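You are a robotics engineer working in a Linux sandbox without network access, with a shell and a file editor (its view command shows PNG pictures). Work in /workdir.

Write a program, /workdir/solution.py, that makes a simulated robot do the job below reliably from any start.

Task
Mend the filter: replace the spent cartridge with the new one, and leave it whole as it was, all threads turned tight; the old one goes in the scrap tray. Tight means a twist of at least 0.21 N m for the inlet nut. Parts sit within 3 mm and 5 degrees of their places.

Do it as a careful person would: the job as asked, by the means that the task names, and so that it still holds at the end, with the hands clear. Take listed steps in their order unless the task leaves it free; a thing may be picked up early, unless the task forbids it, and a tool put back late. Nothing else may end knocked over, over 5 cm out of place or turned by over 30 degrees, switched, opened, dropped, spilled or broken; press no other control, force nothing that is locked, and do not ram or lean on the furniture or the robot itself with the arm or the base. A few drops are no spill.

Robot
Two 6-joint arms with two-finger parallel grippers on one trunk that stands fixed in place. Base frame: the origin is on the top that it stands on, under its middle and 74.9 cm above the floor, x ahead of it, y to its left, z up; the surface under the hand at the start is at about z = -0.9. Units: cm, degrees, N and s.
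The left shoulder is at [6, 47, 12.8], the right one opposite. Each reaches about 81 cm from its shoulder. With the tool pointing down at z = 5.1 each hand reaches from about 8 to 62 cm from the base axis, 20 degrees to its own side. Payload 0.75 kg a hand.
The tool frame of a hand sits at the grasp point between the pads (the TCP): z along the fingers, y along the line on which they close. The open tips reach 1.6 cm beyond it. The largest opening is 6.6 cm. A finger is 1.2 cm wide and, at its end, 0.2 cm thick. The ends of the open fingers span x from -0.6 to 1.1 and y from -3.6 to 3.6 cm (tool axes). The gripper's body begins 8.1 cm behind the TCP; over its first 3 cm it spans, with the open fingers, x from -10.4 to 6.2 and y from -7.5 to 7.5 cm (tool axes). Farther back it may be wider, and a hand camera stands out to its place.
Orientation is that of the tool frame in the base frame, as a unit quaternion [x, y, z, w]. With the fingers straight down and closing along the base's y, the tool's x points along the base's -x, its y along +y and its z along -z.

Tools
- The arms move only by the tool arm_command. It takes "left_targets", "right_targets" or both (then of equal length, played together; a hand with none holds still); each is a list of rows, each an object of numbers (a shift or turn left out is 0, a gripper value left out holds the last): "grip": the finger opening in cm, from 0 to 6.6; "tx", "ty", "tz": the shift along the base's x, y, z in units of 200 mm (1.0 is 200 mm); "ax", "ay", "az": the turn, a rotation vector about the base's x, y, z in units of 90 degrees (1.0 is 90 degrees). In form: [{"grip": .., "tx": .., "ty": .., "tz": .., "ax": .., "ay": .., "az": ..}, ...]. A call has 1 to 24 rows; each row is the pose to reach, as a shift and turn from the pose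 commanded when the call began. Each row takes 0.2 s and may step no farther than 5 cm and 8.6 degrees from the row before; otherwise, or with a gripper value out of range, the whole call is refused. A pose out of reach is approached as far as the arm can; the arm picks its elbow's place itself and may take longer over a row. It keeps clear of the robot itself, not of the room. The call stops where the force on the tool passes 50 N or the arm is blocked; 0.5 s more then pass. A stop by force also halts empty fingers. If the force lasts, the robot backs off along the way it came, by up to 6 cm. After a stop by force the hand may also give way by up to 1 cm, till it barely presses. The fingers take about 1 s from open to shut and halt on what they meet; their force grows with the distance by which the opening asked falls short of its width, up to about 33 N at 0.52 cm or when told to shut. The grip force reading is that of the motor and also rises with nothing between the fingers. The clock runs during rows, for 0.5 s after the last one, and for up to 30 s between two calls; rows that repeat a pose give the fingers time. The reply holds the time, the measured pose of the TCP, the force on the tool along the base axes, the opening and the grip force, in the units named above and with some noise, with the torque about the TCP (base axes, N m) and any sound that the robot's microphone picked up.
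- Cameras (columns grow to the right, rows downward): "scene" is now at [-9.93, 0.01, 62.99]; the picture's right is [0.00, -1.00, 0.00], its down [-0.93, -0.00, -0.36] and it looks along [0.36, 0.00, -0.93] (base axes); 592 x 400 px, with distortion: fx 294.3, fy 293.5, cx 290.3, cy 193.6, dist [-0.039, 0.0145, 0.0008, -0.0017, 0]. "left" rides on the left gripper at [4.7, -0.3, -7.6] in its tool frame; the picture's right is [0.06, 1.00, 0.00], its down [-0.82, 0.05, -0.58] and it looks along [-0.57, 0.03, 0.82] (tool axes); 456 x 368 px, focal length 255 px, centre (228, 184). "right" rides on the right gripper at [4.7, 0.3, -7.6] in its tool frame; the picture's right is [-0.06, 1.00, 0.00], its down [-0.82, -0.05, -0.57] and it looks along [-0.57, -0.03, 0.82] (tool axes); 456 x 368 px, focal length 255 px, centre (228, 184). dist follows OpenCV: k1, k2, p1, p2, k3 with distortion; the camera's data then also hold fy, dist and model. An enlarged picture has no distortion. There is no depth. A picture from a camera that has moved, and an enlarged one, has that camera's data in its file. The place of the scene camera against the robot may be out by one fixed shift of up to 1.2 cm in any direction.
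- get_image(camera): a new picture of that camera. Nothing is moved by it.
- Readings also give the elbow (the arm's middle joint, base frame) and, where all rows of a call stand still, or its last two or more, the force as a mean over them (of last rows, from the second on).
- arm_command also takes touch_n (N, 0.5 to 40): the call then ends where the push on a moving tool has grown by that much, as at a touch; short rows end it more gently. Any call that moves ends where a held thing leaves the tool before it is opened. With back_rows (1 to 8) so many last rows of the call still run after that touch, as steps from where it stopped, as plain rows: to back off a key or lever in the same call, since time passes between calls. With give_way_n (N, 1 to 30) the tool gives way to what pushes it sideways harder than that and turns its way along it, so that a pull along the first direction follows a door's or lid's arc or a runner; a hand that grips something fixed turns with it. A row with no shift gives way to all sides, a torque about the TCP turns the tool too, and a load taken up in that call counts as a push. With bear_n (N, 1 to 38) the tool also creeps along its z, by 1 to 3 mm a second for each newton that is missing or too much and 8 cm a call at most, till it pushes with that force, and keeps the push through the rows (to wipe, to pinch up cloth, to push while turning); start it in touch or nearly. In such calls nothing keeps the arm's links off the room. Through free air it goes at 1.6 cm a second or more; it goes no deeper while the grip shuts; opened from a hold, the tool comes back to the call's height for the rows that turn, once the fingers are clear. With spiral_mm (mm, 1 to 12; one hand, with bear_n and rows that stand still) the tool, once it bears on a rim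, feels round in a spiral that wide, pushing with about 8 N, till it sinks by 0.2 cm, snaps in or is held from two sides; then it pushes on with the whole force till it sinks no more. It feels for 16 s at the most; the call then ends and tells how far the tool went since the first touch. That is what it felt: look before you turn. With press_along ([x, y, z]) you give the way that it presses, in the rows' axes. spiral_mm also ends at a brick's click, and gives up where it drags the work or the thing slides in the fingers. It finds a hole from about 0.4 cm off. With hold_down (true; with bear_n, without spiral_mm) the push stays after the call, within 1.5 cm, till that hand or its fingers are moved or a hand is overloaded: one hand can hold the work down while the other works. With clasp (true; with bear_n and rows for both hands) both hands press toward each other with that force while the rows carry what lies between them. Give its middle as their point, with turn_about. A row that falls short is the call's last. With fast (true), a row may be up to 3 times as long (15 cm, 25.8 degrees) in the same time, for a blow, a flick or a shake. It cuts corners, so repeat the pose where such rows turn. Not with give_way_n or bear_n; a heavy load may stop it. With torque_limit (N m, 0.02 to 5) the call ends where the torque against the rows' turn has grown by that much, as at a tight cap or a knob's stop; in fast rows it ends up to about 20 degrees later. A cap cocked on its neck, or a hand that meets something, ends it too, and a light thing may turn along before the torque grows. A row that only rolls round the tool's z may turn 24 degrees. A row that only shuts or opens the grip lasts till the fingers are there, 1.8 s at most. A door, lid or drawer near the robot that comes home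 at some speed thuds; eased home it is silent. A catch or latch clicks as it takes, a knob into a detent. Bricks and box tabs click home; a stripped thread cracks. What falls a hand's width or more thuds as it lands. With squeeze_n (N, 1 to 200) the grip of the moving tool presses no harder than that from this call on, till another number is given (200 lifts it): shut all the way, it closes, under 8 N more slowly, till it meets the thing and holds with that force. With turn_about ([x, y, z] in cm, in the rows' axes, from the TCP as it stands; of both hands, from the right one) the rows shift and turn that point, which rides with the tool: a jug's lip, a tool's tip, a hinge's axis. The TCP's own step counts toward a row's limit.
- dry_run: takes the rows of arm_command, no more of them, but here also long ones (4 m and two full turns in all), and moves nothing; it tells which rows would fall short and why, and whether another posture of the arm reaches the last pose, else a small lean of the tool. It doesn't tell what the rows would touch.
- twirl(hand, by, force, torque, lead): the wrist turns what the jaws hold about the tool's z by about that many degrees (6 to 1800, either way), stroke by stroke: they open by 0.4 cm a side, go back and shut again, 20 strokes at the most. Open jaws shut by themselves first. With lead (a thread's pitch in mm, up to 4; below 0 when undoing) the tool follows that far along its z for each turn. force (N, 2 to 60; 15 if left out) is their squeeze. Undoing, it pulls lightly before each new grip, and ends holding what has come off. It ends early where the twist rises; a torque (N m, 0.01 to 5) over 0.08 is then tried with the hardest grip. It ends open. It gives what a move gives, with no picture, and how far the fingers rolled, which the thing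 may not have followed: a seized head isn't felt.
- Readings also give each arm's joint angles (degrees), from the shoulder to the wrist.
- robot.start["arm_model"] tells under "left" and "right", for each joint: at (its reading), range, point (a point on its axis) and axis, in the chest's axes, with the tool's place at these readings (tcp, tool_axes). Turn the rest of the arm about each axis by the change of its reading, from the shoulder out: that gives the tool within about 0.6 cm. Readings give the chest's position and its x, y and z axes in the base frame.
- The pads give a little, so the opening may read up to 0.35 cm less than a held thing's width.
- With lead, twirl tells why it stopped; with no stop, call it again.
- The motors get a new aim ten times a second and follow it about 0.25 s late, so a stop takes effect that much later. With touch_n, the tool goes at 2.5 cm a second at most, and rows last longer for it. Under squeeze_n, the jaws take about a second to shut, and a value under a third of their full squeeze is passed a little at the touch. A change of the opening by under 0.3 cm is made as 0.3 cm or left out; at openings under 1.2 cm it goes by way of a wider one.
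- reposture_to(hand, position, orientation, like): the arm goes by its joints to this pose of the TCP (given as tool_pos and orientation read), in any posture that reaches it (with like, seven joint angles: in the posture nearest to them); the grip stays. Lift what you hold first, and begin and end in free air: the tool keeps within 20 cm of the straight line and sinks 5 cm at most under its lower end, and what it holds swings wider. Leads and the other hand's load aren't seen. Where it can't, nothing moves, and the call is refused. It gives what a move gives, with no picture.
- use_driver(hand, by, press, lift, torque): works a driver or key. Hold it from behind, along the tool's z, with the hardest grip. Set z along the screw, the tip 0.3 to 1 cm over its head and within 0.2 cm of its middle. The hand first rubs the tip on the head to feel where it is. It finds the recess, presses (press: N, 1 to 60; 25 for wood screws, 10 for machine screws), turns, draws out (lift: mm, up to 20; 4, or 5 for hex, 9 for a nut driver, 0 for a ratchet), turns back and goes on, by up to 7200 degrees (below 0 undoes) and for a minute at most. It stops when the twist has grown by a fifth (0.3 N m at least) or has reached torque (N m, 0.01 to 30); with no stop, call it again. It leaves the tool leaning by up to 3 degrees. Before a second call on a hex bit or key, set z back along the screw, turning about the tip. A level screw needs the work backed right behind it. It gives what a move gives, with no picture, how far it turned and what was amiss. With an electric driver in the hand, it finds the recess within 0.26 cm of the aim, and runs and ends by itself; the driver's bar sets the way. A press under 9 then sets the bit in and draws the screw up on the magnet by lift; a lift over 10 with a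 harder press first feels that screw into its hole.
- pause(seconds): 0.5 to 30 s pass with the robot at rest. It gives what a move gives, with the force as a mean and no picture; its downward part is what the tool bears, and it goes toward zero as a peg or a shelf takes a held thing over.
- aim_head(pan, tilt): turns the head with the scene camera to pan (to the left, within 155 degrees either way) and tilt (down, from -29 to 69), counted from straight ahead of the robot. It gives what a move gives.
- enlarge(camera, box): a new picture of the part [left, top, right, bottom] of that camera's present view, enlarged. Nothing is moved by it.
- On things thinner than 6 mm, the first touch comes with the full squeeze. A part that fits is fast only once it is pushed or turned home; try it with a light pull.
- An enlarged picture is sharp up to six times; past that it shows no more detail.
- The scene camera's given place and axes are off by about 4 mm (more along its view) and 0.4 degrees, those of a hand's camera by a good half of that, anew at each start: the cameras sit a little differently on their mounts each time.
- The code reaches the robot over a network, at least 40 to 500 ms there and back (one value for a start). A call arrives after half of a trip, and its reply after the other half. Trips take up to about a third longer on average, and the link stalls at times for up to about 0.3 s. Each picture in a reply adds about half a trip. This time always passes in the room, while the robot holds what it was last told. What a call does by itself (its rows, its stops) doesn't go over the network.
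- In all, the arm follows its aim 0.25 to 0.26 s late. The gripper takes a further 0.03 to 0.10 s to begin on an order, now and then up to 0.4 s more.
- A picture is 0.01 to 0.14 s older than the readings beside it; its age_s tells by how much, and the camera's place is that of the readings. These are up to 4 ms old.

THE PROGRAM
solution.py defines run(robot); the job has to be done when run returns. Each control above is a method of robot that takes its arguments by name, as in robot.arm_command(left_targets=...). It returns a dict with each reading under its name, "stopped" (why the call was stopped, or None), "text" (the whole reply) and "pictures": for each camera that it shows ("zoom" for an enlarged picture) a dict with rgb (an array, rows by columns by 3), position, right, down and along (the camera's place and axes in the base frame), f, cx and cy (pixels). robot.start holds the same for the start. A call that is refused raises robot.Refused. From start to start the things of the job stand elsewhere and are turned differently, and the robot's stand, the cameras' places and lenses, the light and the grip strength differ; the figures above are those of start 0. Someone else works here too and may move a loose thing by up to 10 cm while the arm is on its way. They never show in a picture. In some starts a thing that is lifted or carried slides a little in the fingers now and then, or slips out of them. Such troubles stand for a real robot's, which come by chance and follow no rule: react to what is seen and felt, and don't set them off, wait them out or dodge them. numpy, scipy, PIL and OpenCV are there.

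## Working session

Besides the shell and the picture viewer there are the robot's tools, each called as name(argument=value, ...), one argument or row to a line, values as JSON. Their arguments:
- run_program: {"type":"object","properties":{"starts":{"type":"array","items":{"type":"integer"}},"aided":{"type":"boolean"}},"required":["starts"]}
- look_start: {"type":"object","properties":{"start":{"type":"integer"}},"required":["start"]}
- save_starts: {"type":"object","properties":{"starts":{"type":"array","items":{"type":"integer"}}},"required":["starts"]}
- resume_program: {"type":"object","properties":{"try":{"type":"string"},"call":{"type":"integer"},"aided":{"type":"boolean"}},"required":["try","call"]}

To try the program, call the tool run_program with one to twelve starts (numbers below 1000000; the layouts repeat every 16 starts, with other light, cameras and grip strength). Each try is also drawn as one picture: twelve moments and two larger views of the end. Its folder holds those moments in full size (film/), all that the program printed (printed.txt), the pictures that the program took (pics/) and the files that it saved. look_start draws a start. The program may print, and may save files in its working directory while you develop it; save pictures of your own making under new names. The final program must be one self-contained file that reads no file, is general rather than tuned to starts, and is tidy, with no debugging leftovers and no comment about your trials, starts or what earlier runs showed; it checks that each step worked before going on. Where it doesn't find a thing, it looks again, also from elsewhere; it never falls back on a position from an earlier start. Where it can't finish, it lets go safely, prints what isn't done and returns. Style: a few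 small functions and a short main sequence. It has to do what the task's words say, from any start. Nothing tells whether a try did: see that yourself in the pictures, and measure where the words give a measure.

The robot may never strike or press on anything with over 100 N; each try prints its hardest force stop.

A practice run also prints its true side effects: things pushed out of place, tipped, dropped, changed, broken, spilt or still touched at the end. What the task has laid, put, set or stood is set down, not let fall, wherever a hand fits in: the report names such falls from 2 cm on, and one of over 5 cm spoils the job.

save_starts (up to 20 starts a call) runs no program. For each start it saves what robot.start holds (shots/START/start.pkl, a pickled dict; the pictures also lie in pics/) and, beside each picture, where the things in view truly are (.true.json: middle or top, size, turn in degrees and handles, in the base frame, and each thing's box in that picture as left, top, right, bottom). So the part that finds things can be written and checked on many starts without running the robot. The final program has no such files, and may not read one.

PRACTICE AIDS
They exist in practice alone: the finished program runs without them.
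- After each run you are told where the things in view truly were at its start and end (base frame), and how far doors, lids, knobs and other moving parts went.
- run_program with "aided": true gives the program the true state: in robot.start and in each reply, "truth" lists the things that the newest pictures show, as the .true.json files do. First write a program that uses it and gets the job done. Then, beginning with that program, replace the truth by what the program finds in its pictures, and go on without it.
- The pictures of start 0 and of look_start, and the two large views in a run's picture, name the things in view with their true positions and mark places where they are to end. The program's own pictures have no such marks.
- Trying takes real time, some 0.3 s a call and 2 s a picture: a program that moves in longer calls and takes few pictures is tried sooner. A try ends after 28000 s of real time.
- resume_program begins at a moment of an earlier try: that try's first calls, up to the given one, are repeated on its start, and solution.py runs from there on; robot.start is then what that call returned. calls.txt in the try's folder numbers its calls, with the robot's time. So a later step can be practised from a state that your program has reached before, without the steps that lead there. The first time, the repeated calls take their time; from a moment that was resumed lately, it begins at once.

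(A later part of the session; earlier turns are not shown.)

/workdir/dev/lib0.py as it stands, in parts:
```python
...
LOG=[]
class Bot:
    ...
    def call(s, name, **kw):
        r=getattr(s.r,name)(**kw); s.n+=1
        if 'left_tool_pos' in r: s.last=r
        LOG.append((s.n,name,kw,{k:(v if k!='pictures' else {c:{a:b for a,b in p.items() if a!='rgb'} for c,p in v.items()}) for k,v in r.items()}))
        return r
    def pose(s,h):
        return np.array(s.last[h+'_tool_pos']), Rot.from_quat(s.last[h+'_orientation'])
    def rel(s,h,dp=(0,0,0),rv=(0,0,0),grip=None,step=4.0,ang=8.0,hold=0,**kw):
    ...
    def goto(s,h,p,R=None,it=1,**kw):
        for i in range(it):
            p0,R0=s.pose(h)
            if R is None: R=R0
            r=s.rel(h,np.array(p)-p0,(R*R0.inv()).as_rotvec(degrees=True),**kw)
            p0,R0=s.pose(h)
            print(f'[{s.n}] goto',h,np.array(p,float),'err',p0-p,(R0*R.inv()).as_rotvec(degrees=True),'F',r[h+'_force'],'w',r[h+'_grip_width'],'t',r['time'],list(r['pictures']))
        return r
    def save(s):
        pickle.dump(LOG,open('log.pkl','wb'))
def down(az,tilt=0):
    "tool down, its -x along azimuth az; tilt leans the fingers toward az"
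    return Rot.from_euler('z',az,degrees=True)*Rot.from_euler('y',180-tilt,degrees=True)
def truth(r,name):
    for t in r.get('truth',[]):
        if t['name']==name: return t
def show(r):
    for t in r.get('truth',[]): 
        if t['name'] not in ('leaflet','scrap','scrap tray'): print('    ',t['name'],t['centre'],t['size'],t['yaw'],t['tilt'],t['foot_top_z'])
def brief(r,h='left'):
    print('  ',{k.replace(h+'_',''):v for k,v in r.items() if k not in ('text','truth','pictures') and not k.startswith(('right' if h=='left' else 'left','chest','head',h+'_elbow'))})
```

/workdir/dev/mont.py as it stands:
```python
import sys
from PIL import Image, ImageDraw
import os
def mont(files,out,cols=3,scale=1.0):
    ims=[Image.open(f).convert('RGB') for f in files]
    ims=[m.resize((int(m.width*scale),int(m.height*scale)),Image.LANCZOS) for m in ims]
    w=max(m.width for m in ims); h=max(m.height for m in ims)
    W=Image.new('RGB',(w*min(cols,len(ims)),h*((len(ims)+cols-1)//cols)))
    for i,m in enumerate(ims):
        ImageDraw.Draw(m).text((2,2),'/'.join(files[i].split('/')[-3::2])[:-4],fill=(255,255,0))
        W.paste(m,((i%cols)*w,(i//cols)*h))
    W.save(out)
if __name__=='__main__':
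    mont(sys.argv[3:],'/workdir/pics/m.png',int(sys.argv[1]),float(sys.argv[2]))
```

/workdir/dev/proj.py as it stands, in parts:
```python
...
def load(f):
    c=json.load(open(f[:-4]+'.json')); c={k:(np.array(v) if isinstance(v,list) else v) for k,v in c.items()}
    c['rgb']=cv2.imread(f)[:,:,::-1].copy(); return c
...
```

resume_program(
  try="004_start0",
  call=19,
  aided=true,
)

```text
start 0: the program ran to its end; ended at 368 s after 12 calls; force stops 0; side effects: none; picture: runs/005_start0/film.png
truly, at the start (base frame, cm): new cartridge middle [9.6, -3.0, 0.9], turned 155.0 degrees; filter housing middle [9.9, 11.0, 7.5], turned -100.0 degrees; inlet nut middle [9.9, 11.0, 13.3], turned -94.0 degrees; scrap top [1.1, -23.0, -0.5], turned -100.0 degrees
truly, at the end (base frame, cm): new cartridge middle [9.6, -3.0, 0.9], turned 155.0 degrees; filter housing middle [10.0, 11.0, 7.5], turned -32.0 degrees; inlet nut middle [9.7, 11.4, 14.0], turned 162.0 degrees; scrap top [1.1, -23.0, -0.5], turned -100.0 degrees; scrap tray middle [1.1, -23.0, 0.9], turned -100.0 degrees; leaflet middle [32.3, -2.2, 13.2], turned -84.0 degrees
   {'stopped': None, 'time': 155.9, 'tool_pos': [10.12, 10.75, 14.13], 'orientation': [-0.495, 0.869, 0.005, -0.001], 'force': [-1.3, 1.7, -1.7], 'mean force': [-0.46, 1.9, -0.89], 'torque': [-0.01, -0.01, 0.01], 'grip_width': 6.57, 'gripper_force': 0.0, 'joint angles': [83.3, 3.6, 0.0, 102.4, 0.4, 74.5, 142.6], 'fingers rolled': -540.0, 'strokes': 4}
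, tilt: [0.1, 68.8]
fingers rolled: -540.0
strokes: 4
     new cartridge [9.6, -3.0, 0.9] [4.2, 4.2, 3.5] 155.0 0 [-0.9, 2.7]
     filter housing [10.0, 11.0, 7.5] [5.1, 5.0, 8.9] -32.0 0 [3.0, 12.0]
     inlet nut [9.9, 11.0, 13.9] [3.0, 3.0, 2.4] -118.0 0 [12.6, 15.1]
   {'stopped': None, 'time': 233.4, 'tool_pos': [10.02, 10.65, 14.6], 'orientation': [-0.58, 0.815, 0.011, 0.001], 'force': [-1.1, 2.7, -0.5], 'mean force': [-0.43, 2.14, -0.62], 'torque': [-0.05, -0.06, 0.01], 'grip_width': 6.57, 'gripper_force': 0.0, 'joint angles': [83.4, 3.9, 0.0, 101.1, 0.6, 76.1, 154.1], 'fingers rolled': -730.0, 'strokes': 5}
, tilt: [0.1, 68.8]
fingers rolled: -730.0
strokes: 5
     new cartridge [9.6, -3.0, 0.9] [4.2, 4.2, 3.5] 155.0 0 [-0.9, 2.7]
     filter housing [10.0, 11.0, 7.5] [5.1, 5.0, 8.9] -32.0 0 [3.0, 12.0]
     inlet nut [9.9, 11.0, 13.9] [3.0, 3.0, 2.4] -107.0 0 [12.7, 15.1]
   {'stopped': None, 'time': 297.9, 'tool_pos': [10.01, 10.42, 15.29], 'orientation': [-0.62, 0.785, 0.011, -0.001], 'force': [0.4, -1.7, 0.5], 'mean force': [-0.03, -1.4, 0.6], 'torque': [0.0, -0.07, 0.01], 'grip_width': 6.57, 'gripper_force': 0.0, 'joint angles': [83.3, 4.0, 0.0, 99.6, 0.8, 77.5, 159.7], 'fingers rolled': -541.0, 'strokes': 6}
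, tilt: [0.1, 68.8]
fingers rolled: -541.0
strokes: 6
     new cartridge [9.6, -3.0, 0.9] [4.2, 4.2, 3.5] 155.0 0 [-0.9, 2.7]
     filter housing [10.0, 11.0, 7.5] [5.1, 5.0, 8.9] -32.0 0 [3.0, 12.0]
     inlet nut [10.0, 11.0, 13.9] [3.0, 3.0, 2.4] -16.0 0 [12.7, 15.1]
   {'stopped': None, 'time': 367.4, 'tool_pos': [9.8, 10.46, 15.83], 'orientation': [-0.666, 0.746, 0.017, -0.001], 'force': [-0.8, 2.4, -1.0], 'mean force': [-0.59, 2.57, -0.74], 'torque': [0.0, -0.05, 0.01], 'grip_width': 6.6, 'gripper_force': 0.0, 'joint angles': [83.3, 3.8, 0.0, 98.7, 1.3, 78.9, 166.6], 'fingers rolled': -530.0, 'strokes': 4}
, tilt: [0.1, 68.8]
fingers rolled: -530.0
strokes: 4
     new cartridge [9.6, -3.0, 0.9] [4.2, 4.2, 3.5] 155.0 0 [-0.9, 2.7]
     filter housing [10.0, 11.0, 7.5] [5.1, 5.0, 8.9] -32.0 0 [3.0, 12.0]
     inlet nut [9.7, 11.4, 14.0] [3.0, 3.0, 2.4] 162.0 10 [12.4, 15.5]
```

```bash
cd /workdir; python3 dev/mont.py 4 1 $(ls runs/005_start0/pics/*.png | tail -8)
```

```text
(no output)
```

View /workdir/pics/m.png

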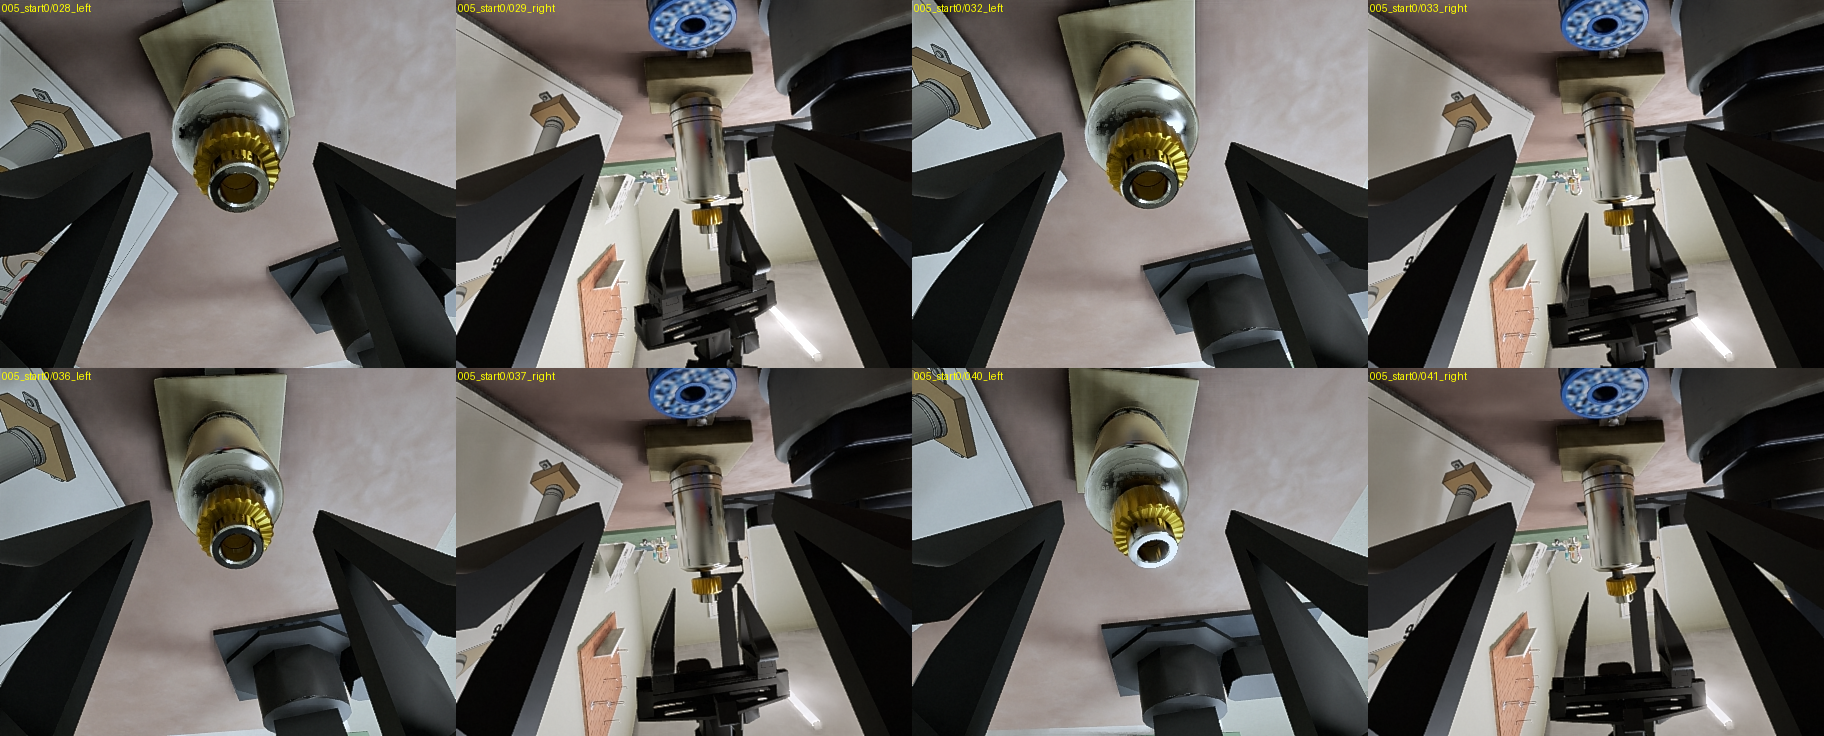

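```bash
cd /workdir; cat > dev/e2.py <<'EOF'
def run(robot):
    b=Bot(robot); h='left'
    r=b.rel(h,grip=0); brief(r)
    b.call('get_image',camera='left')
    r=b.rel(h,(0,0,3),step=0.5); brief(r)
    show(b.call('get_image',camera='right'))
    R=down(-84)
    b.goto(h,[10.05,10.35,19],R)
    b.call('get_image',camera='left')
    b.goto(h,[14,24,19],R)
    b.goto(h,[14,24,3],R)
    r=b.rel(h,(0,0,-4),step=0.5,touch_n=5); brief(r)
    show(b.call('get_image',camera='left'))
    r=b.rel(h,grip=6.6); brief(r)
    b.goto(h,[14,24,18],R)
    show(b.call('get_image',camera='left'))
    b.goto(h,[10.05,10.35,18],R)
    b.call('get_image',camera='left')
    b.goto(h,[10.05,10.35,10.5],R,it=2)
    b.call('get_image',camera='left')
    r=b.rel(h,grip=0); brief(r)
    show(b.call('get_image',camera='right'))
    r=b.rel(h,(0,0,5),step=0.7); brief(r)
    show(b.call('get_image',camera='right'))
    r=b.rel(h,(0,0,7),step=0.7); brief(r)
    show(b.call('get_image',camera='right'))
    b.call('get_image',camera='left')
    b.goto(h,[4,24,22],R)
    b.goto(h,[4,24,9],R)
    r=b.rel(h,(0,0,-4),step=0.5,touch_n=5); brief(r)
    r=b.rel(h,grip=6.6); brief(r)
    b.goto(h,[4,24,18],R)
    show(b.call('get_image',camera='left'))
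    b.goto(h,[10.05,10.35,16],R,it=2)
    show(b.call('get_image',camera='left'))
    b.call('enlarge',camera='right',box=[180,30,320,250])
    b.call('enlarge',camera='scene',box=[200,170,280,240])
    b.save()
EOF
cat dev/lib0.py dev/e2.py > solution.py
```

```text
(no output)
```

resume_program(
  try="005_start0",
  call=25,
  aided=true,
)

```text
start 0: the program ran to its end; ended at 272 s after 36 calls; force stops 0; side effects: none; picture: runs/006_start0/film.png
truly, at the start (base frame, cm): new cartridge middle [9.6, -3.0, 0.9], turned 155.0 degrees; filter housing middle [9.9, 11.0, 7.5], turned -100.0 degrees; inlet nut middle [9.9, 11.0, 13.3], turned -94.0 degrees; scrap top [1.1, -23.0, -0.5], turned -100.0 degrees
truly, at the end (base frame, cm): outlet screen middle [9.9, 11.1, 3.5], turned -101.0 degrees; new cartridge middle [9.6, -3.0, 0.9], turned 155.0 degrees; mineral bead cup middle [9.9, 11.1, 8.4], turned -101.0 degrees; sediment pad middle [9.9, 11.1, 9.9], turned -101.0 degrees; inlet screen middle [9.9, 11.1, 10.9], turned -101.0 degrees; filter housing middle [4.0, 25.1, 3.6], turned -32.0 degrees; inlet nut middle [14.3, 25.1, 0.3], turned 99.0 degrees; spent cartridge middle [9.9, 11.1, 5.7], turned -101.0 degrees; scrap top [1.1, -23.0, -0.5], turned -100.0 degrees; scrap tray middle [1.1, -23.0, 0.9], turned -100.0 degrees; leaflet middle [32.3, -2.2, 13.2], turned -84.0 degrees
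): the force on the tool changed by as much as was asked; the commanded pose now lies on the row's line, as far along as the tool got", 'time': 266.8, 'tool_pos': [3.92, 24.33, 6.32], 'orientation': [0.671, 0.741, -0.006, 0.005], 'force': [0.2, 0.2, 0.8], 'torque': [-0.48, 0.1, -0.03], 'grip_width': 4.93, 'gripper_force': 32.5, 'joint angles': [95.2, -15.5, 0.0, 140.0, 0.0, 54.6, 10.9], "left joints allow a turn about the tool's z of": [180.0, -160.0], 'stopped in row 8 (left hand)': "the force on the tool changed by as much as was asked; the commanded pose now lies on the row's line, as far along as the tool got"}
   {'stopped': None, 'time': 267.9, 'tool_pos': [3.94, 24.51, 6.32], 'orientation': [0.671, 0.741, -0.003, 0.003], 'force': [-0.7, 0.8, -2.0], 'mean force': [0.25, 0.63, -1.27], 'torque': [-0.26, 0.05, 0.01], 'grip_width': 6.6, 'gripper_force': 0.0, 'joint angles': [95.2, -15.5, 0.0, 140.0, 0.0, 55.1, 10.9], "left joints allow a turn about the tool's z of": [180.0, -160.0]}
[30] goto left [ 4. 24. 18.] err [ 0.09 -0.07 -0.63] [ 1.06 -0.19 -0.32] F [-0.7, -1.3, -3.9] w 6.6 t 269.1 []
     outlet screen [9.9, 11.1, 3.5] [4.2, 4.2, 0.9] -101.0 0 [3.0, 3.9]
     new cartridge [9.6, -3.0, 0.9] [4.2, 4.2, 3.5] 155.0 0 [-0.9, 2.7]
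     mineral bead cup [9.9, 11.1, 8.4] [4.2, 4.2, 1.9] -101.0 0 [7.5, 9.3]
     sediment pad [9.9, 11.1, 9.9] [4.2, 4.2, 1.1] -101.0 0 [9.3, 10.4]
     inlet screen [9.9, 11.1, 10.9] [4.2, 4.2, 0.9] -101.0 0 [10.4, 11.4]
     filter housing [4.0, 25.1, 3.6] [5.1, 5.0, 8.9] -32.0 0 [-0.9, 8.0]
     inlet nut [14.3, 25.1, 0.3] [3.0, 3.0, 2.4] 99.0 0 [-0.9, 1.5]
     spent cartridge [9.9, 11.1, 5.7] [4.2, 4.2, 3.5] -101.0 0 [3.9, 7.5]
[32] goto left [10.05 10.35 16.  ] err [0.02 0.28 0.68] [-0.49  0.14  0.32] F [-1.8, 6.5, -3.1] w 6.6 t 270.7 []
[33] goto left [10.05 10.35 16.  ] err [ 0.18 -0.08  0.13] [-0.25  0.07  0.16] F [-0.2, 6.0, -1.1] w 6.6 t 271.5 []
     outlet screen [9.9, 11.1, 3.5] [4.2, 4.2, 0.9] -101.0 0 [3.0, 3.9]
     new cartridge [9.6, -3.0, 0.9] [4.2, 4.2, 3.5] 155.0 0 [-0.9, 2.7]
     mineral bead cup [9.9, 11.1, 8.4] [4.2, 4.2, 1.9] -101.0 0 [7.5, 9.3]
     sediment pad [9.9, 11.1, 9.9] [4.2, 4.2, 1.1] -101.0 0 [9.3, 10.4]
     inlet screen [9.9, 11.1, 10.9] [4.2, 4.2, 0.9] -101.0 0 [10.4, 11.4]
     filter housing [4.0, 25.1, 3.6] [5.1, 5.0, 8.9] -32.0 0 [-0.9, 8.0]
     inlet nut [14.3, 25.1, 0.3] [3.0, 3.0, 2.4] 99.0 0 [-0.9, 1.5]
     spent cartridge [9.9, 11.1, 5.7] [4.2, 4.2, 3.5] -101.0 0 [3.9, 7.5]
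```

```bash
cd /workdir; grep -v '^     ' runs/006_start0/printed.txt | cut -c1-330 | head -22; python3 dev/mont.py 4 1 $(ls runs/006_start0/pics/*.png | tail -15 | head -12); cp pics/m.png pics/m2.png;  python3 dev/mont.py 3 1.5 $(ls runs/006_start0/pics/*.png | tail -3)
```

```text
   {'stopped': None, 'time': 235.2, 'tool_pos': [10.02, 10.65, 14.6], 'orientation': [-0.58, 0.815, 0.011, 0.001], 'force': [-0.8, 2.5, 0.5], 'mean force': [-0.35, 2.57, -0.39], 'torque': [-0.02, -0.05, -0.01], 'grip_width': 2.88, 'gripper_force': 32.9, 'joint angles': [83.4, 3.9, 0.0, 101.1, 0.6, 76.1, 154.1], "left joints allo
   {'stopped': None, 'time': 237.2, 'tool_pos': [10.06, 10.57, 16.68], 'orientation': [-0.58, 0.814, 0.02, 0.006], 'force': [1.1, 0.5, -4.6], 'torque': [-0.23, -0.05, 0.03], 'grip_width': 2.88, 'gripper_force': 32.8, 'joint angles': [83.4, 3.9, 0.0, 97.0, 0.6, 81.4, 154.1], "left joints allow a turn about the tool's z of": [330.
[5] goto left [10.05 10.35 19.  ] err [0.09 0.09 0.78] [2.94 1.21 0.57] F [0.5, 6.1, -4.8] w 2.88 t 242.0 []
[7] goto left [14. 24. 19.] err [-0.36 -0.32  0.23] [ 0.79  0.37 -0.49] F [1.6, -5.9, 1.6] w 2.88 t 243.6 []
[8] goto left [14. 24.  3.] err [0.26 0.27 0.77] [-1.44 -0.4  -0.16] F [-0.4, -0.3, 4.7] w 2.88 t 245.3 []
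   STOP stopped in row 8 (left hand): the force on the tool changed by as much as was asked; the commanded pose now lies on the row's line, as far along as the tool got
   {'stopped': "stopped in row 8 (left hand): the force on the tool changed by as much as was asked; the commanded pose now lies on the row's line, as far along as the tool got", 'time': 247.4, 'tool_pos': [14.24, 24.33, 0.89], 'orientation': [0.67, 0.742, -0.008, 0.01], 'force': [0.3, 2.0, -1.8], 'torque': [-0.29, -0.13, 0.0], 
   {'stopped': None, 'time': 248.8, 'tool_pos': [13.31, 24.26, 0.98], 'orientation': [0.665, 0.746, -0.015, -0.002], 'force': [-15.7, -0.4, 9.2], 'mean force': [-12.69, -0.29, 7.11], 'torque': [0.22, -0.08, 0.15], 'grip_width': 6.29, 'gripper_force': 0.0, 'joint angles': [70.9, -4.6, 0.0, 142.5, 2.3, 41.5, -14.3], "left joints a
[12] goto left [14. 24. 18.] err [ 0.75  0.02 -0.74] [ 1.02 -0.92 -0.49] F [-0.2, -2.0, -4.2] w 6.57 t 250.4 []
[14] goto left [10.05 10.35 18.  ] err [0.4  0.36 0.37] [-1.09 -0.87  0.  ] F [-0.2, 7.1, -3.2] w 6.57 t 252.0 []
[16] goto left [10.05 10.35 10.5 ] err [ 0.01 -0.4   0.92] [-0.24 -0.09  0.  ] F [0.6, 0.0, 2.4] w 6.57 t 253.1 []
[17] goto left [10.05 10.35 10.5 ] err [-0.15 -0.07 -0.11] [-0.16 -0.01  0.  ] F [0.8, -0.7, 4.1] w 6.57 t 253.9 []
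   {'stopped': None, 'time': 255.8, 'tool_pos': [9.89, 10.31, 10.23], 'orientation': [0.669, 0.743, 0.001, 0.001], 'force': [1.0, -2.1, 7.2], 'mean force': [1.03, -1.16, 5.08], 'torque': [0.33, 0.1, -0.04], 'grip_width': 4.93, 'gripper_force': 32.7, 'joint angles': [84.0, 6.4, 0.0, 106.6, -0.1, 67.0, -0.1], "left joints allow a 
   {'stopped': None, 'time': 258.2, 'tool_pos': [9.91, 10.36, 13.45], 'orientation': [0.669, 0.743, 0.011, -0.011], 'force': [0.8, -2.6, -7.4], 'torque': [-0.36, -0.03, 0.03], 'grip_width': 4.93, 'gripper_force': 33.0, 'joint angles': [83.9, 5.5, 0.0, 101.3, -0.1, 75.1, -0.1], "left joints allow a turn about the tool's z of": [1
   {'stopped': None, 'time': 261.0, 'tool_pos': [9.92, 10.18, 20.47], 'orientation': [0.669, 0.743, 0.013, -0.013], 'force': [1.4, -0.7, -6.1], 'torque': [-0.25, -0.05, 0.0], 'grip_width': 4.93, 'gripper_force': 32.8, 'joint angles': [84.0, 3.6, 0.0, 90.1, -0.1, 88.4, 0.0], "left joints allow a turn about the tool's z of": [170.
[26] goto left [ 4. 24. 22.] err [-0.07 -0.16  1.07] [-1.7  -0.01  0.16] F [-0.2, -5.9, 1.2] w 4.93 t 262.9 []
[27] goto left [ 4. 24.  9.] err [0.   0.49 0.97] [-0.81 -0.04 -0.16] F [-1.2, 0.5, 3.4] w 4.93 t 264.3 []
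   STOP stopped in row 8 (left hand): the force on the tool changed by as much as was asked; the commanded pose now lies on the row's line, as far along as the tool got
   {'stopped': "stopped in row 8 (left hand): the force on the tool changed by as much as was asked; the commanded pose now lies on the row's line, as far along as the tool got", 'time': 266.8, 'tool_pos': [3.92, 24.33, 6.32], 'orientation': [0.671, 0.741, -0.006, 0.005], 'force': [0.2, 0.2, 0.8], 'torque': [-0.48, 0.1, -0.03], 
   {'stopped': None, 'time': 267.9, 'tool_pos': [3.94, 24.51, 6.32], 'orientation': [0.671, 0.741, -0.003, 0.003], 'force': [-0.7, 0.8, -2.0], 'mean force': [0.25, 0.63, -1.27], 'torque': [-0.26, 0.05, 0.01], 'grip_width': 6.6, 'gripper_force': 0.0, 'joint angles': [95.2, -15.5, 0.0, 140.0, 0.0, 55.1, 10.9], "left joints allow a
[30] goto left [ 4. 24. 18.] err [ 0.09 -0.07 -0.63] [ 1.06 -0.19 -0.32] F [-0.7, -1.3, -3.9] w 6.6 t 269.1 []
[32] goto left [10.05 10.35 16.  ] err [0.02 0.28 0.68] [-0.49  0.14  0.32] F [-1.8, 6.5, -3.1] w 6.6 t 270.7 []
```

View /workdir/pics/m2.png

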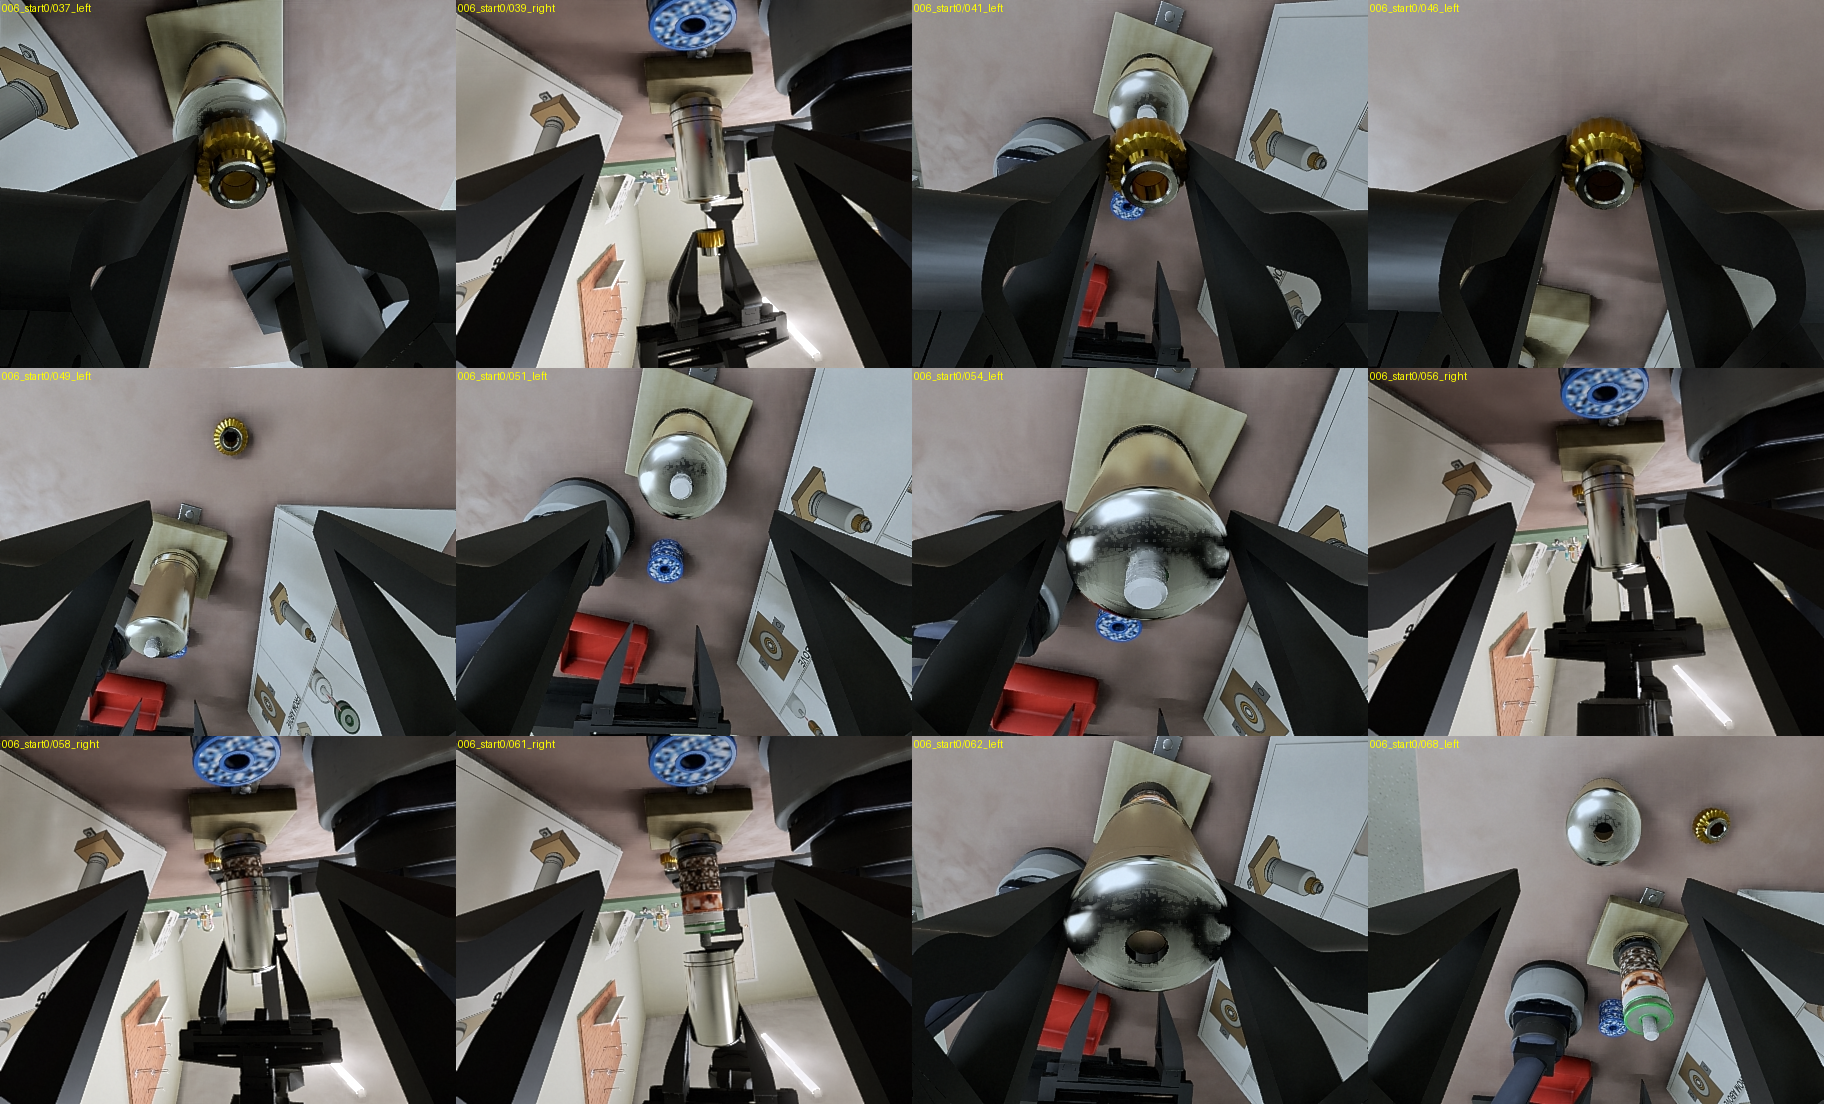

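View /workdir/pics/m.png

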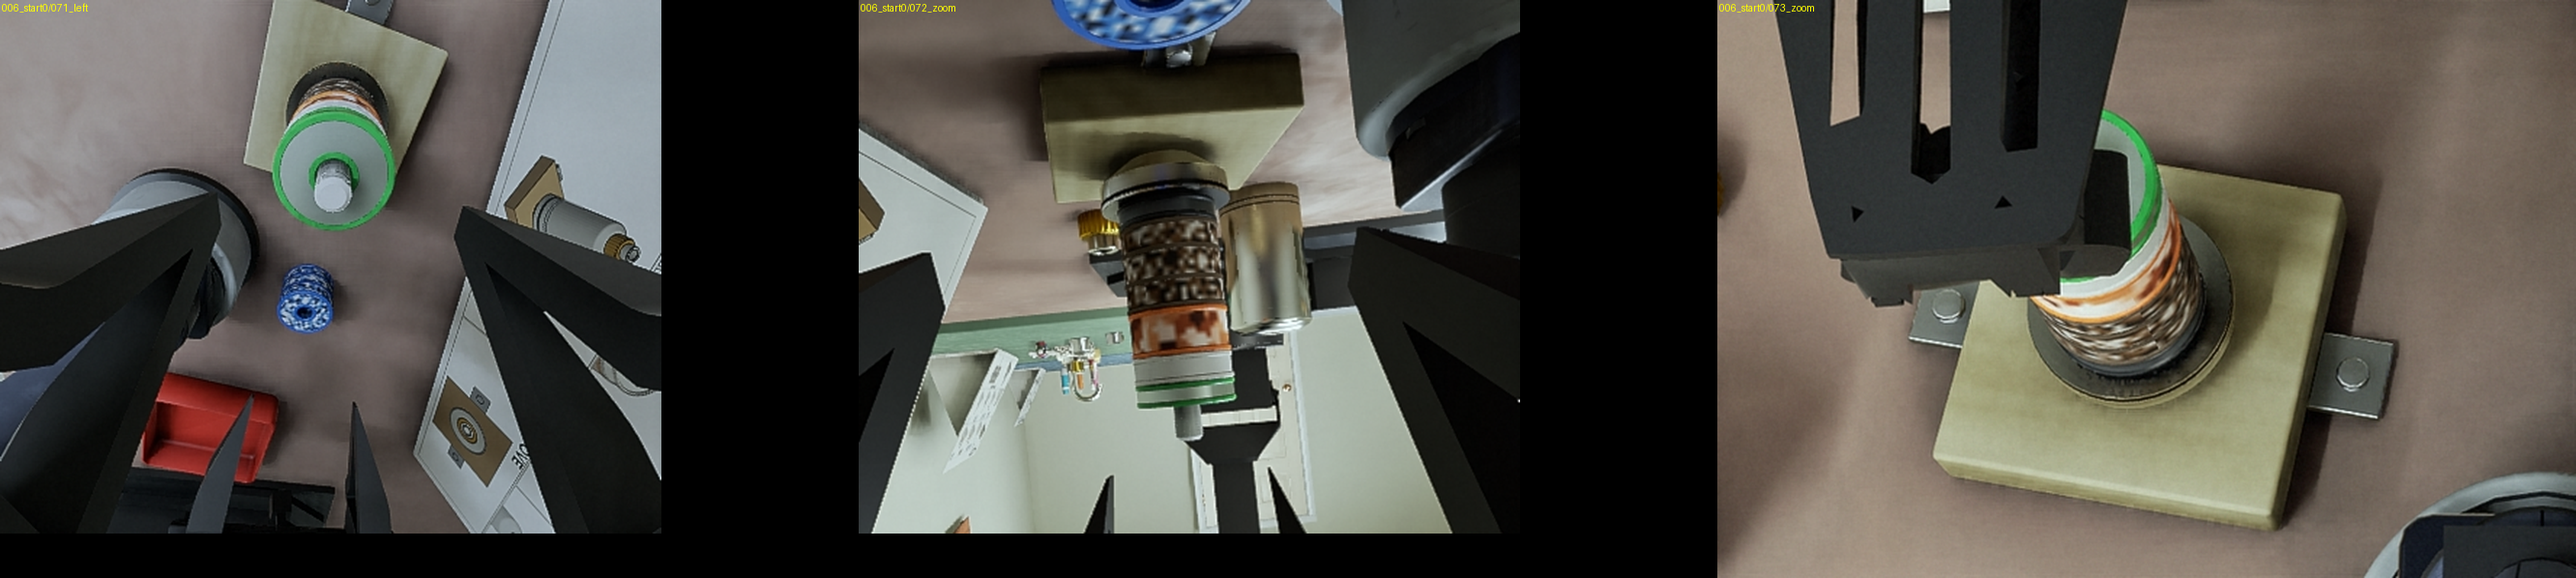

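```bash
cd /workdir; python3 - <<'EOF'
import pickle
for i in range(16):
    s=pickle.load(open(f'shots/{i}/start.pkl','rb'))
    P=s['pictures']
    print(i,s['left_tool_pos'],s['right_tool_pos'],s['left_orientation'],s['head pan, tilt'],[(P[c]['f'],P[c]['cx'],P[c]['cy'],'dist' in P[c]) for c in ('left','right')],P['scene']['f'])
EOF
cat > dev/e3.py <<'EOF'
def run(robot):
    b=Bot(robot); rng=np.random.default_rng(1)
    n=np.array(truth(robot.start,'inlet nut')['centre'])
    h='left' if n[1]>0 else 'right'; sg=np.sign(n[1])
    LOG.append((0,'start',{}, {k:v for k,v in robot.start.items() if k!='pictures'}))
    az=np.degrees(np.arctan2(n[1]-47*sg,n[0]-6))
    cp,cR=b.pose(h)
    def go(p,R,pic=True):
        nonlocal cp,cR
        r=b.rel(h,np.array(p)-cp,(R*cR.inv()).as_rotvec(degrees=True),step=2.5,ang=6)
        cp,cR=np.array(p,float),R
        LOG[-1][3]['cmd']=(cp,cR.as_quat())
        if pic: b.call('get_image',camera=h); LOG[-1][3]['cmd']=(cp,cR.as_quat())
    R=down(az)
    go([cp[0],cp[1],33],cR,False)
    go([12,28*sg,30],R,False)
    c=n+[0,0,7]
    go(c,R)
    for ax in range(3):
        for s in (1,-1):
            go(c+3*s*np.eye(3)[ax],R); go(c,R)
    for ax in range(3):
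        for s in (1,-1):
            go(c,Rot.from_rotvec(10*s*np.eye(3)[ax],degrees=True)*R); go(c,R)
    for a in (-120,-80,-40,40,80,120):
        go(c,down(az+a))
    for i in range(16):
        p=[rng.uniform(4,16),sg*rng.uniform(5,28),rng.uniform(19,26)]
        go(p,Rot.from_rotvec([*rng.uniform(-10,10,2),0],degrees=True)*down(az+rng.uniform(-10,60)*sg))
    go([10,28*sg,22],R)
    for z in (16,10,5): go([10,28*sg,z],down(az+20*sg,10))
    b.save()
EOF
cat dev/lib0.py dev/e3.py > solution.py
```

```text
0 [37.04, 45.3, 27.08] [30.03, -47.01, 32.6] [0.0, 1.0, 0.0, -0.004] [0.1, 68.8] [(255.0, 228.0, 184.0, False), (255.0, 228.0, 184.0, False)] 294.3
1 [33.47, 25.2, 27.31] [28.58, -4.87, 27.12] [-0.001, 1.0, 0.003, -0.003] [-12.3, 68.8] [(255.0, 228.0, 184.0, False), (255.0, 228.0, 184.0, False)] 264.7
2 [32.42, 26.54, 27.94] [30.01, -47.01, 32.59] [-0.003, 1.0, 0.004, -0.004] [-17.7, 68.8] [(255.0, 228.0, 184.0, False), (255.0, 228.0, 184.0, False)] 274.9
3 [27.19, 10.24, 29.57] [27.74, -8.51, 29.49] [0.0, 1.0, 0.006, -0.003] [-18.8, 64.9] [(255.0, 228.0, 184.0, False), (255.0, 228.0, 184.0, False)] 270.8
4 [26.88, 11.05, 30.86] [26.41, -12.08, 30.79] [0.001, 1.0, 0.005, -0.003] [-32.9, 68.8] [(255.0, 228.0, 184.0, False), (255.0, 228.0, 184.0, False)] 237.3
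5 [25.85, 13.24, 29.67] [28.65, -5.05, 29.64] [0.0, 1.0, 0.006, -0.003] [-0.7, 63.8] [(255.0, 228.0, 184.0, False), (255.0, 228.0, 184.0, False)] 296.2
6 [35.22, 37.85, 30.6] [30.0, -47.01, 32.54] [0.0, 1.0, 0.003, -0.004] [5.0, 68.8] [(255.0, 228.0, 184.0, False), (255.0, 228.0, 184.0, False)] 314.3
7 [30.88, 17.4, 30.81] [28.21, -6.87, 30.68] [0.0, 1.0, 0.005, -0.004] [-14.5, 68.8] [(255.0, 228.0, 184.0, False), (255.0, 228.0, 184.0, False)] 239.8
8 [30.06, 46.99, 32.55] [28.95, -20.47, 31.05] [-0.001, 1.0, 0.001, -0.003] [22.1, 65.7] [(255.0, 228.0, 184.0, False), (255.0, 228.0, 184.0, False)] 303.8
9 [39.66, 46.95, 29.08] [38.59, -43.88, 29.52] [-0.001, 1.0, 0.001, -0.004] [-11.1, 68.8] [(255.0, 228.0, 184.0, False), (255.0, 228.0, 184.0, False)] 296.3
10 [28.07, 21.7, 29.64] [28.25, -6.79, 29.4] [0.0, 1.0, 0.004, -0.003] [-2.8, 68.8] [(255.0, 228.0, 184.0, False), (255.0, 228.0, 184.0, False)] 237.3
11 [29.06, 20.33, 33.74] [28.03, -7.67, 29.9] [0.001, 1.0, 0.004, -0.003] [-14.2, 68.8] [(255.0, 228.0, 184.0, False), (255.0, 228.0, 184.0, False)] 288.3
12 [26.74, 11.31, 29.81] [27.79, -8.57, 29.67] [0.001, 1.0, 0.005, -0.003] [-8.6, 69.5] [(255.0, 228.0, 184.0, False), (255.0, 228.0, 184.0, False)] 275.2
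13 [39.68, 47.02, 29.24] [28.05, -21.66, 29.73] [0.001, 1.0, -0.001, -0.006] [-39.2, 68.3] [(255.0, 228.0, 184.0, False), (255.0, 228.0, 184.0, False)] 276.1
14 [26.28, 12.46, 29.73] [27.06, -10.41, 29.7] [0.001, 1.0, 0.006, -0.004] [29.1, 68.8] [(255.0, 228.0, 184.0, False), (255.0, 228.0, 184.0, False)] 248.9
15 [28.85, 20.59, 29.9] [28.09, -7.44, 29.81] [0.001, 1.0, 0.004, -0.005] [-13.5, 68.8] [(255.0, 228.0, 184.0, False), (255.0, 228.0, 184.0, False)] 273.8
```

run_program(
  starts=[0,16,2,11],
  aided=true,
)

```text
start 0: the program ran to its end; ended at 93 s after 104 calls; force stops 0; side effects: none; picture: runs/007_start0/film.png
truly, at the start (base frame, cm): new cartridge middle [9.6, -3.0, 0.9], turned 155.0 degrees; filter housing middle [9.9, 11.0, 7.5], turned -100.0 degrees; inlet nut middle [9.9, 11.0, 13.3], turned -94.0 degrees; scrap top [1.1, -23.0, -0.5], turned -100.0 degrees
truly, at the end (base frame, cm): new cartridge middle [9.6, -3.0, 0.9], turned 155.0 degrees; filter housing middle [9.9, 11.0, 7.5], turned -100.0 degrees; inlet nut middle [9.9, 11.0, 13.3], turned -94.0 degrees; scrap top [1.1, -23.0, -0.5], turned -100.0 degrees; leaflet middle [32.3, -2.2, 13.2], turned -84.0 degrees

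start 16: the program ran to its end; ended at 129 s after 104 calls; force stops 0; side effects: none; picture: runs/007_start16/film.png
truly, at the start (base frame, cm): new cartridge middle [9.6, -3.0, 0.9], turned 155.0 degrees; filter housing middle [9.9, 11.0, 7.5], turned -100.0 degrees; inlet nut middle [9.9, 11.0, 13.3], turned -94.0 degrees; scrap top [1.1, -23.0, -0.5], turned -100.0 degrees
truly, at the end (base frame, cm): new cartridge middle [9.6, -3.0, 0.9], turned 155.0 degrees; filter housing middle [9.9, 11.0, 7.5], turned -100.0 degrees; inlet nut middle [9.9, 11.0, 13.3], turned -94.0 degrees; scrap top [1.1, -23.0, -0.5], turned -100.0 degrees; leaflet middle [32.3, -2.2, 13.2], turned -84.0 degrees

start 2: the program ran to its end; ended at 108 s after 104 calls; force stops 0; side effects: none; picture: runs/007_start2/film.png
truly, at the start (base frame, cm): new cartridge middle [9.3, -7.4, 1.3], turned -179.0 degrees; filter housing middle [12.4, 10.3, 8.2], turned -90.0 degrees; inlet nut middle [12.4, 10.3, 14.2], turned -90.0 degrees; scrap top [9.2, -24.6, -0.2], turned -90.0 degrees; leaflet middle [33.6, 14.0, 13.4], turned -75.0 degrees; scrap tray middle [9.2, -24.6, 1.2], turned -90.0 degrees
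truly, at the end (base frame, cm): new cartridge middle [9.3, -7.4, 1.3], turned -179.0 degrees; filter housing middle [12.4, 10.3, 8.2], turned -90.0 degrees; inlet nut middle [12.4, 10.3, 14.2], turned -90.0 degrees; scrap top [9.2, -24.6, -0.2], turned -90.0 degrees; leaflet middle [33.6, 14.0, 13.4], turned -75.0 degrees; scrap tray middle [9.2, -24.6, 1.2], turned -90.0 degrees

start 11: the program ran to its end; ended at 120 s after 104 calls; force stops 0; side effects: none; picture: runs/007_start11/film.png
truly, at the start (base frame, cm): new cartridge middle [15.0, -9.4, 1.2], turned 27.0 degrees; filter housing middle [11.9, 10.8, 7.9], turned -85.0 degrees; inlet nut middle [11.9, 10.8, 13.8], turned 128.0 degrees; scrap top [12.2, -24.3, -0.2], turned -85.0 degrees; leaflet middle [35.8, 9.7, 12.8], turned -75.0 degrees; scrap tray middle [12.2, -24.3, 1.1], turned -85.0 degrees
truly, at the end (base frame, cm): new cartridge middle [15.0, -9.4, 1.2], turned 27.0 degrees; filter housing middle [11.9, 10.8, 7.9], turned -85.0 degrees; inlet nut middle [11.9, 10.8, 13.8], turned 128.0 degrees; scrap top [12.2, -24.3, -0.2], turned -85.0 degrees; leaflet middle [35.8, 9.7, 12.8], turned -75.0 degrees; scrap tray middle [12.2, -24.3, 1.1], turned -85.0 degrees
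```

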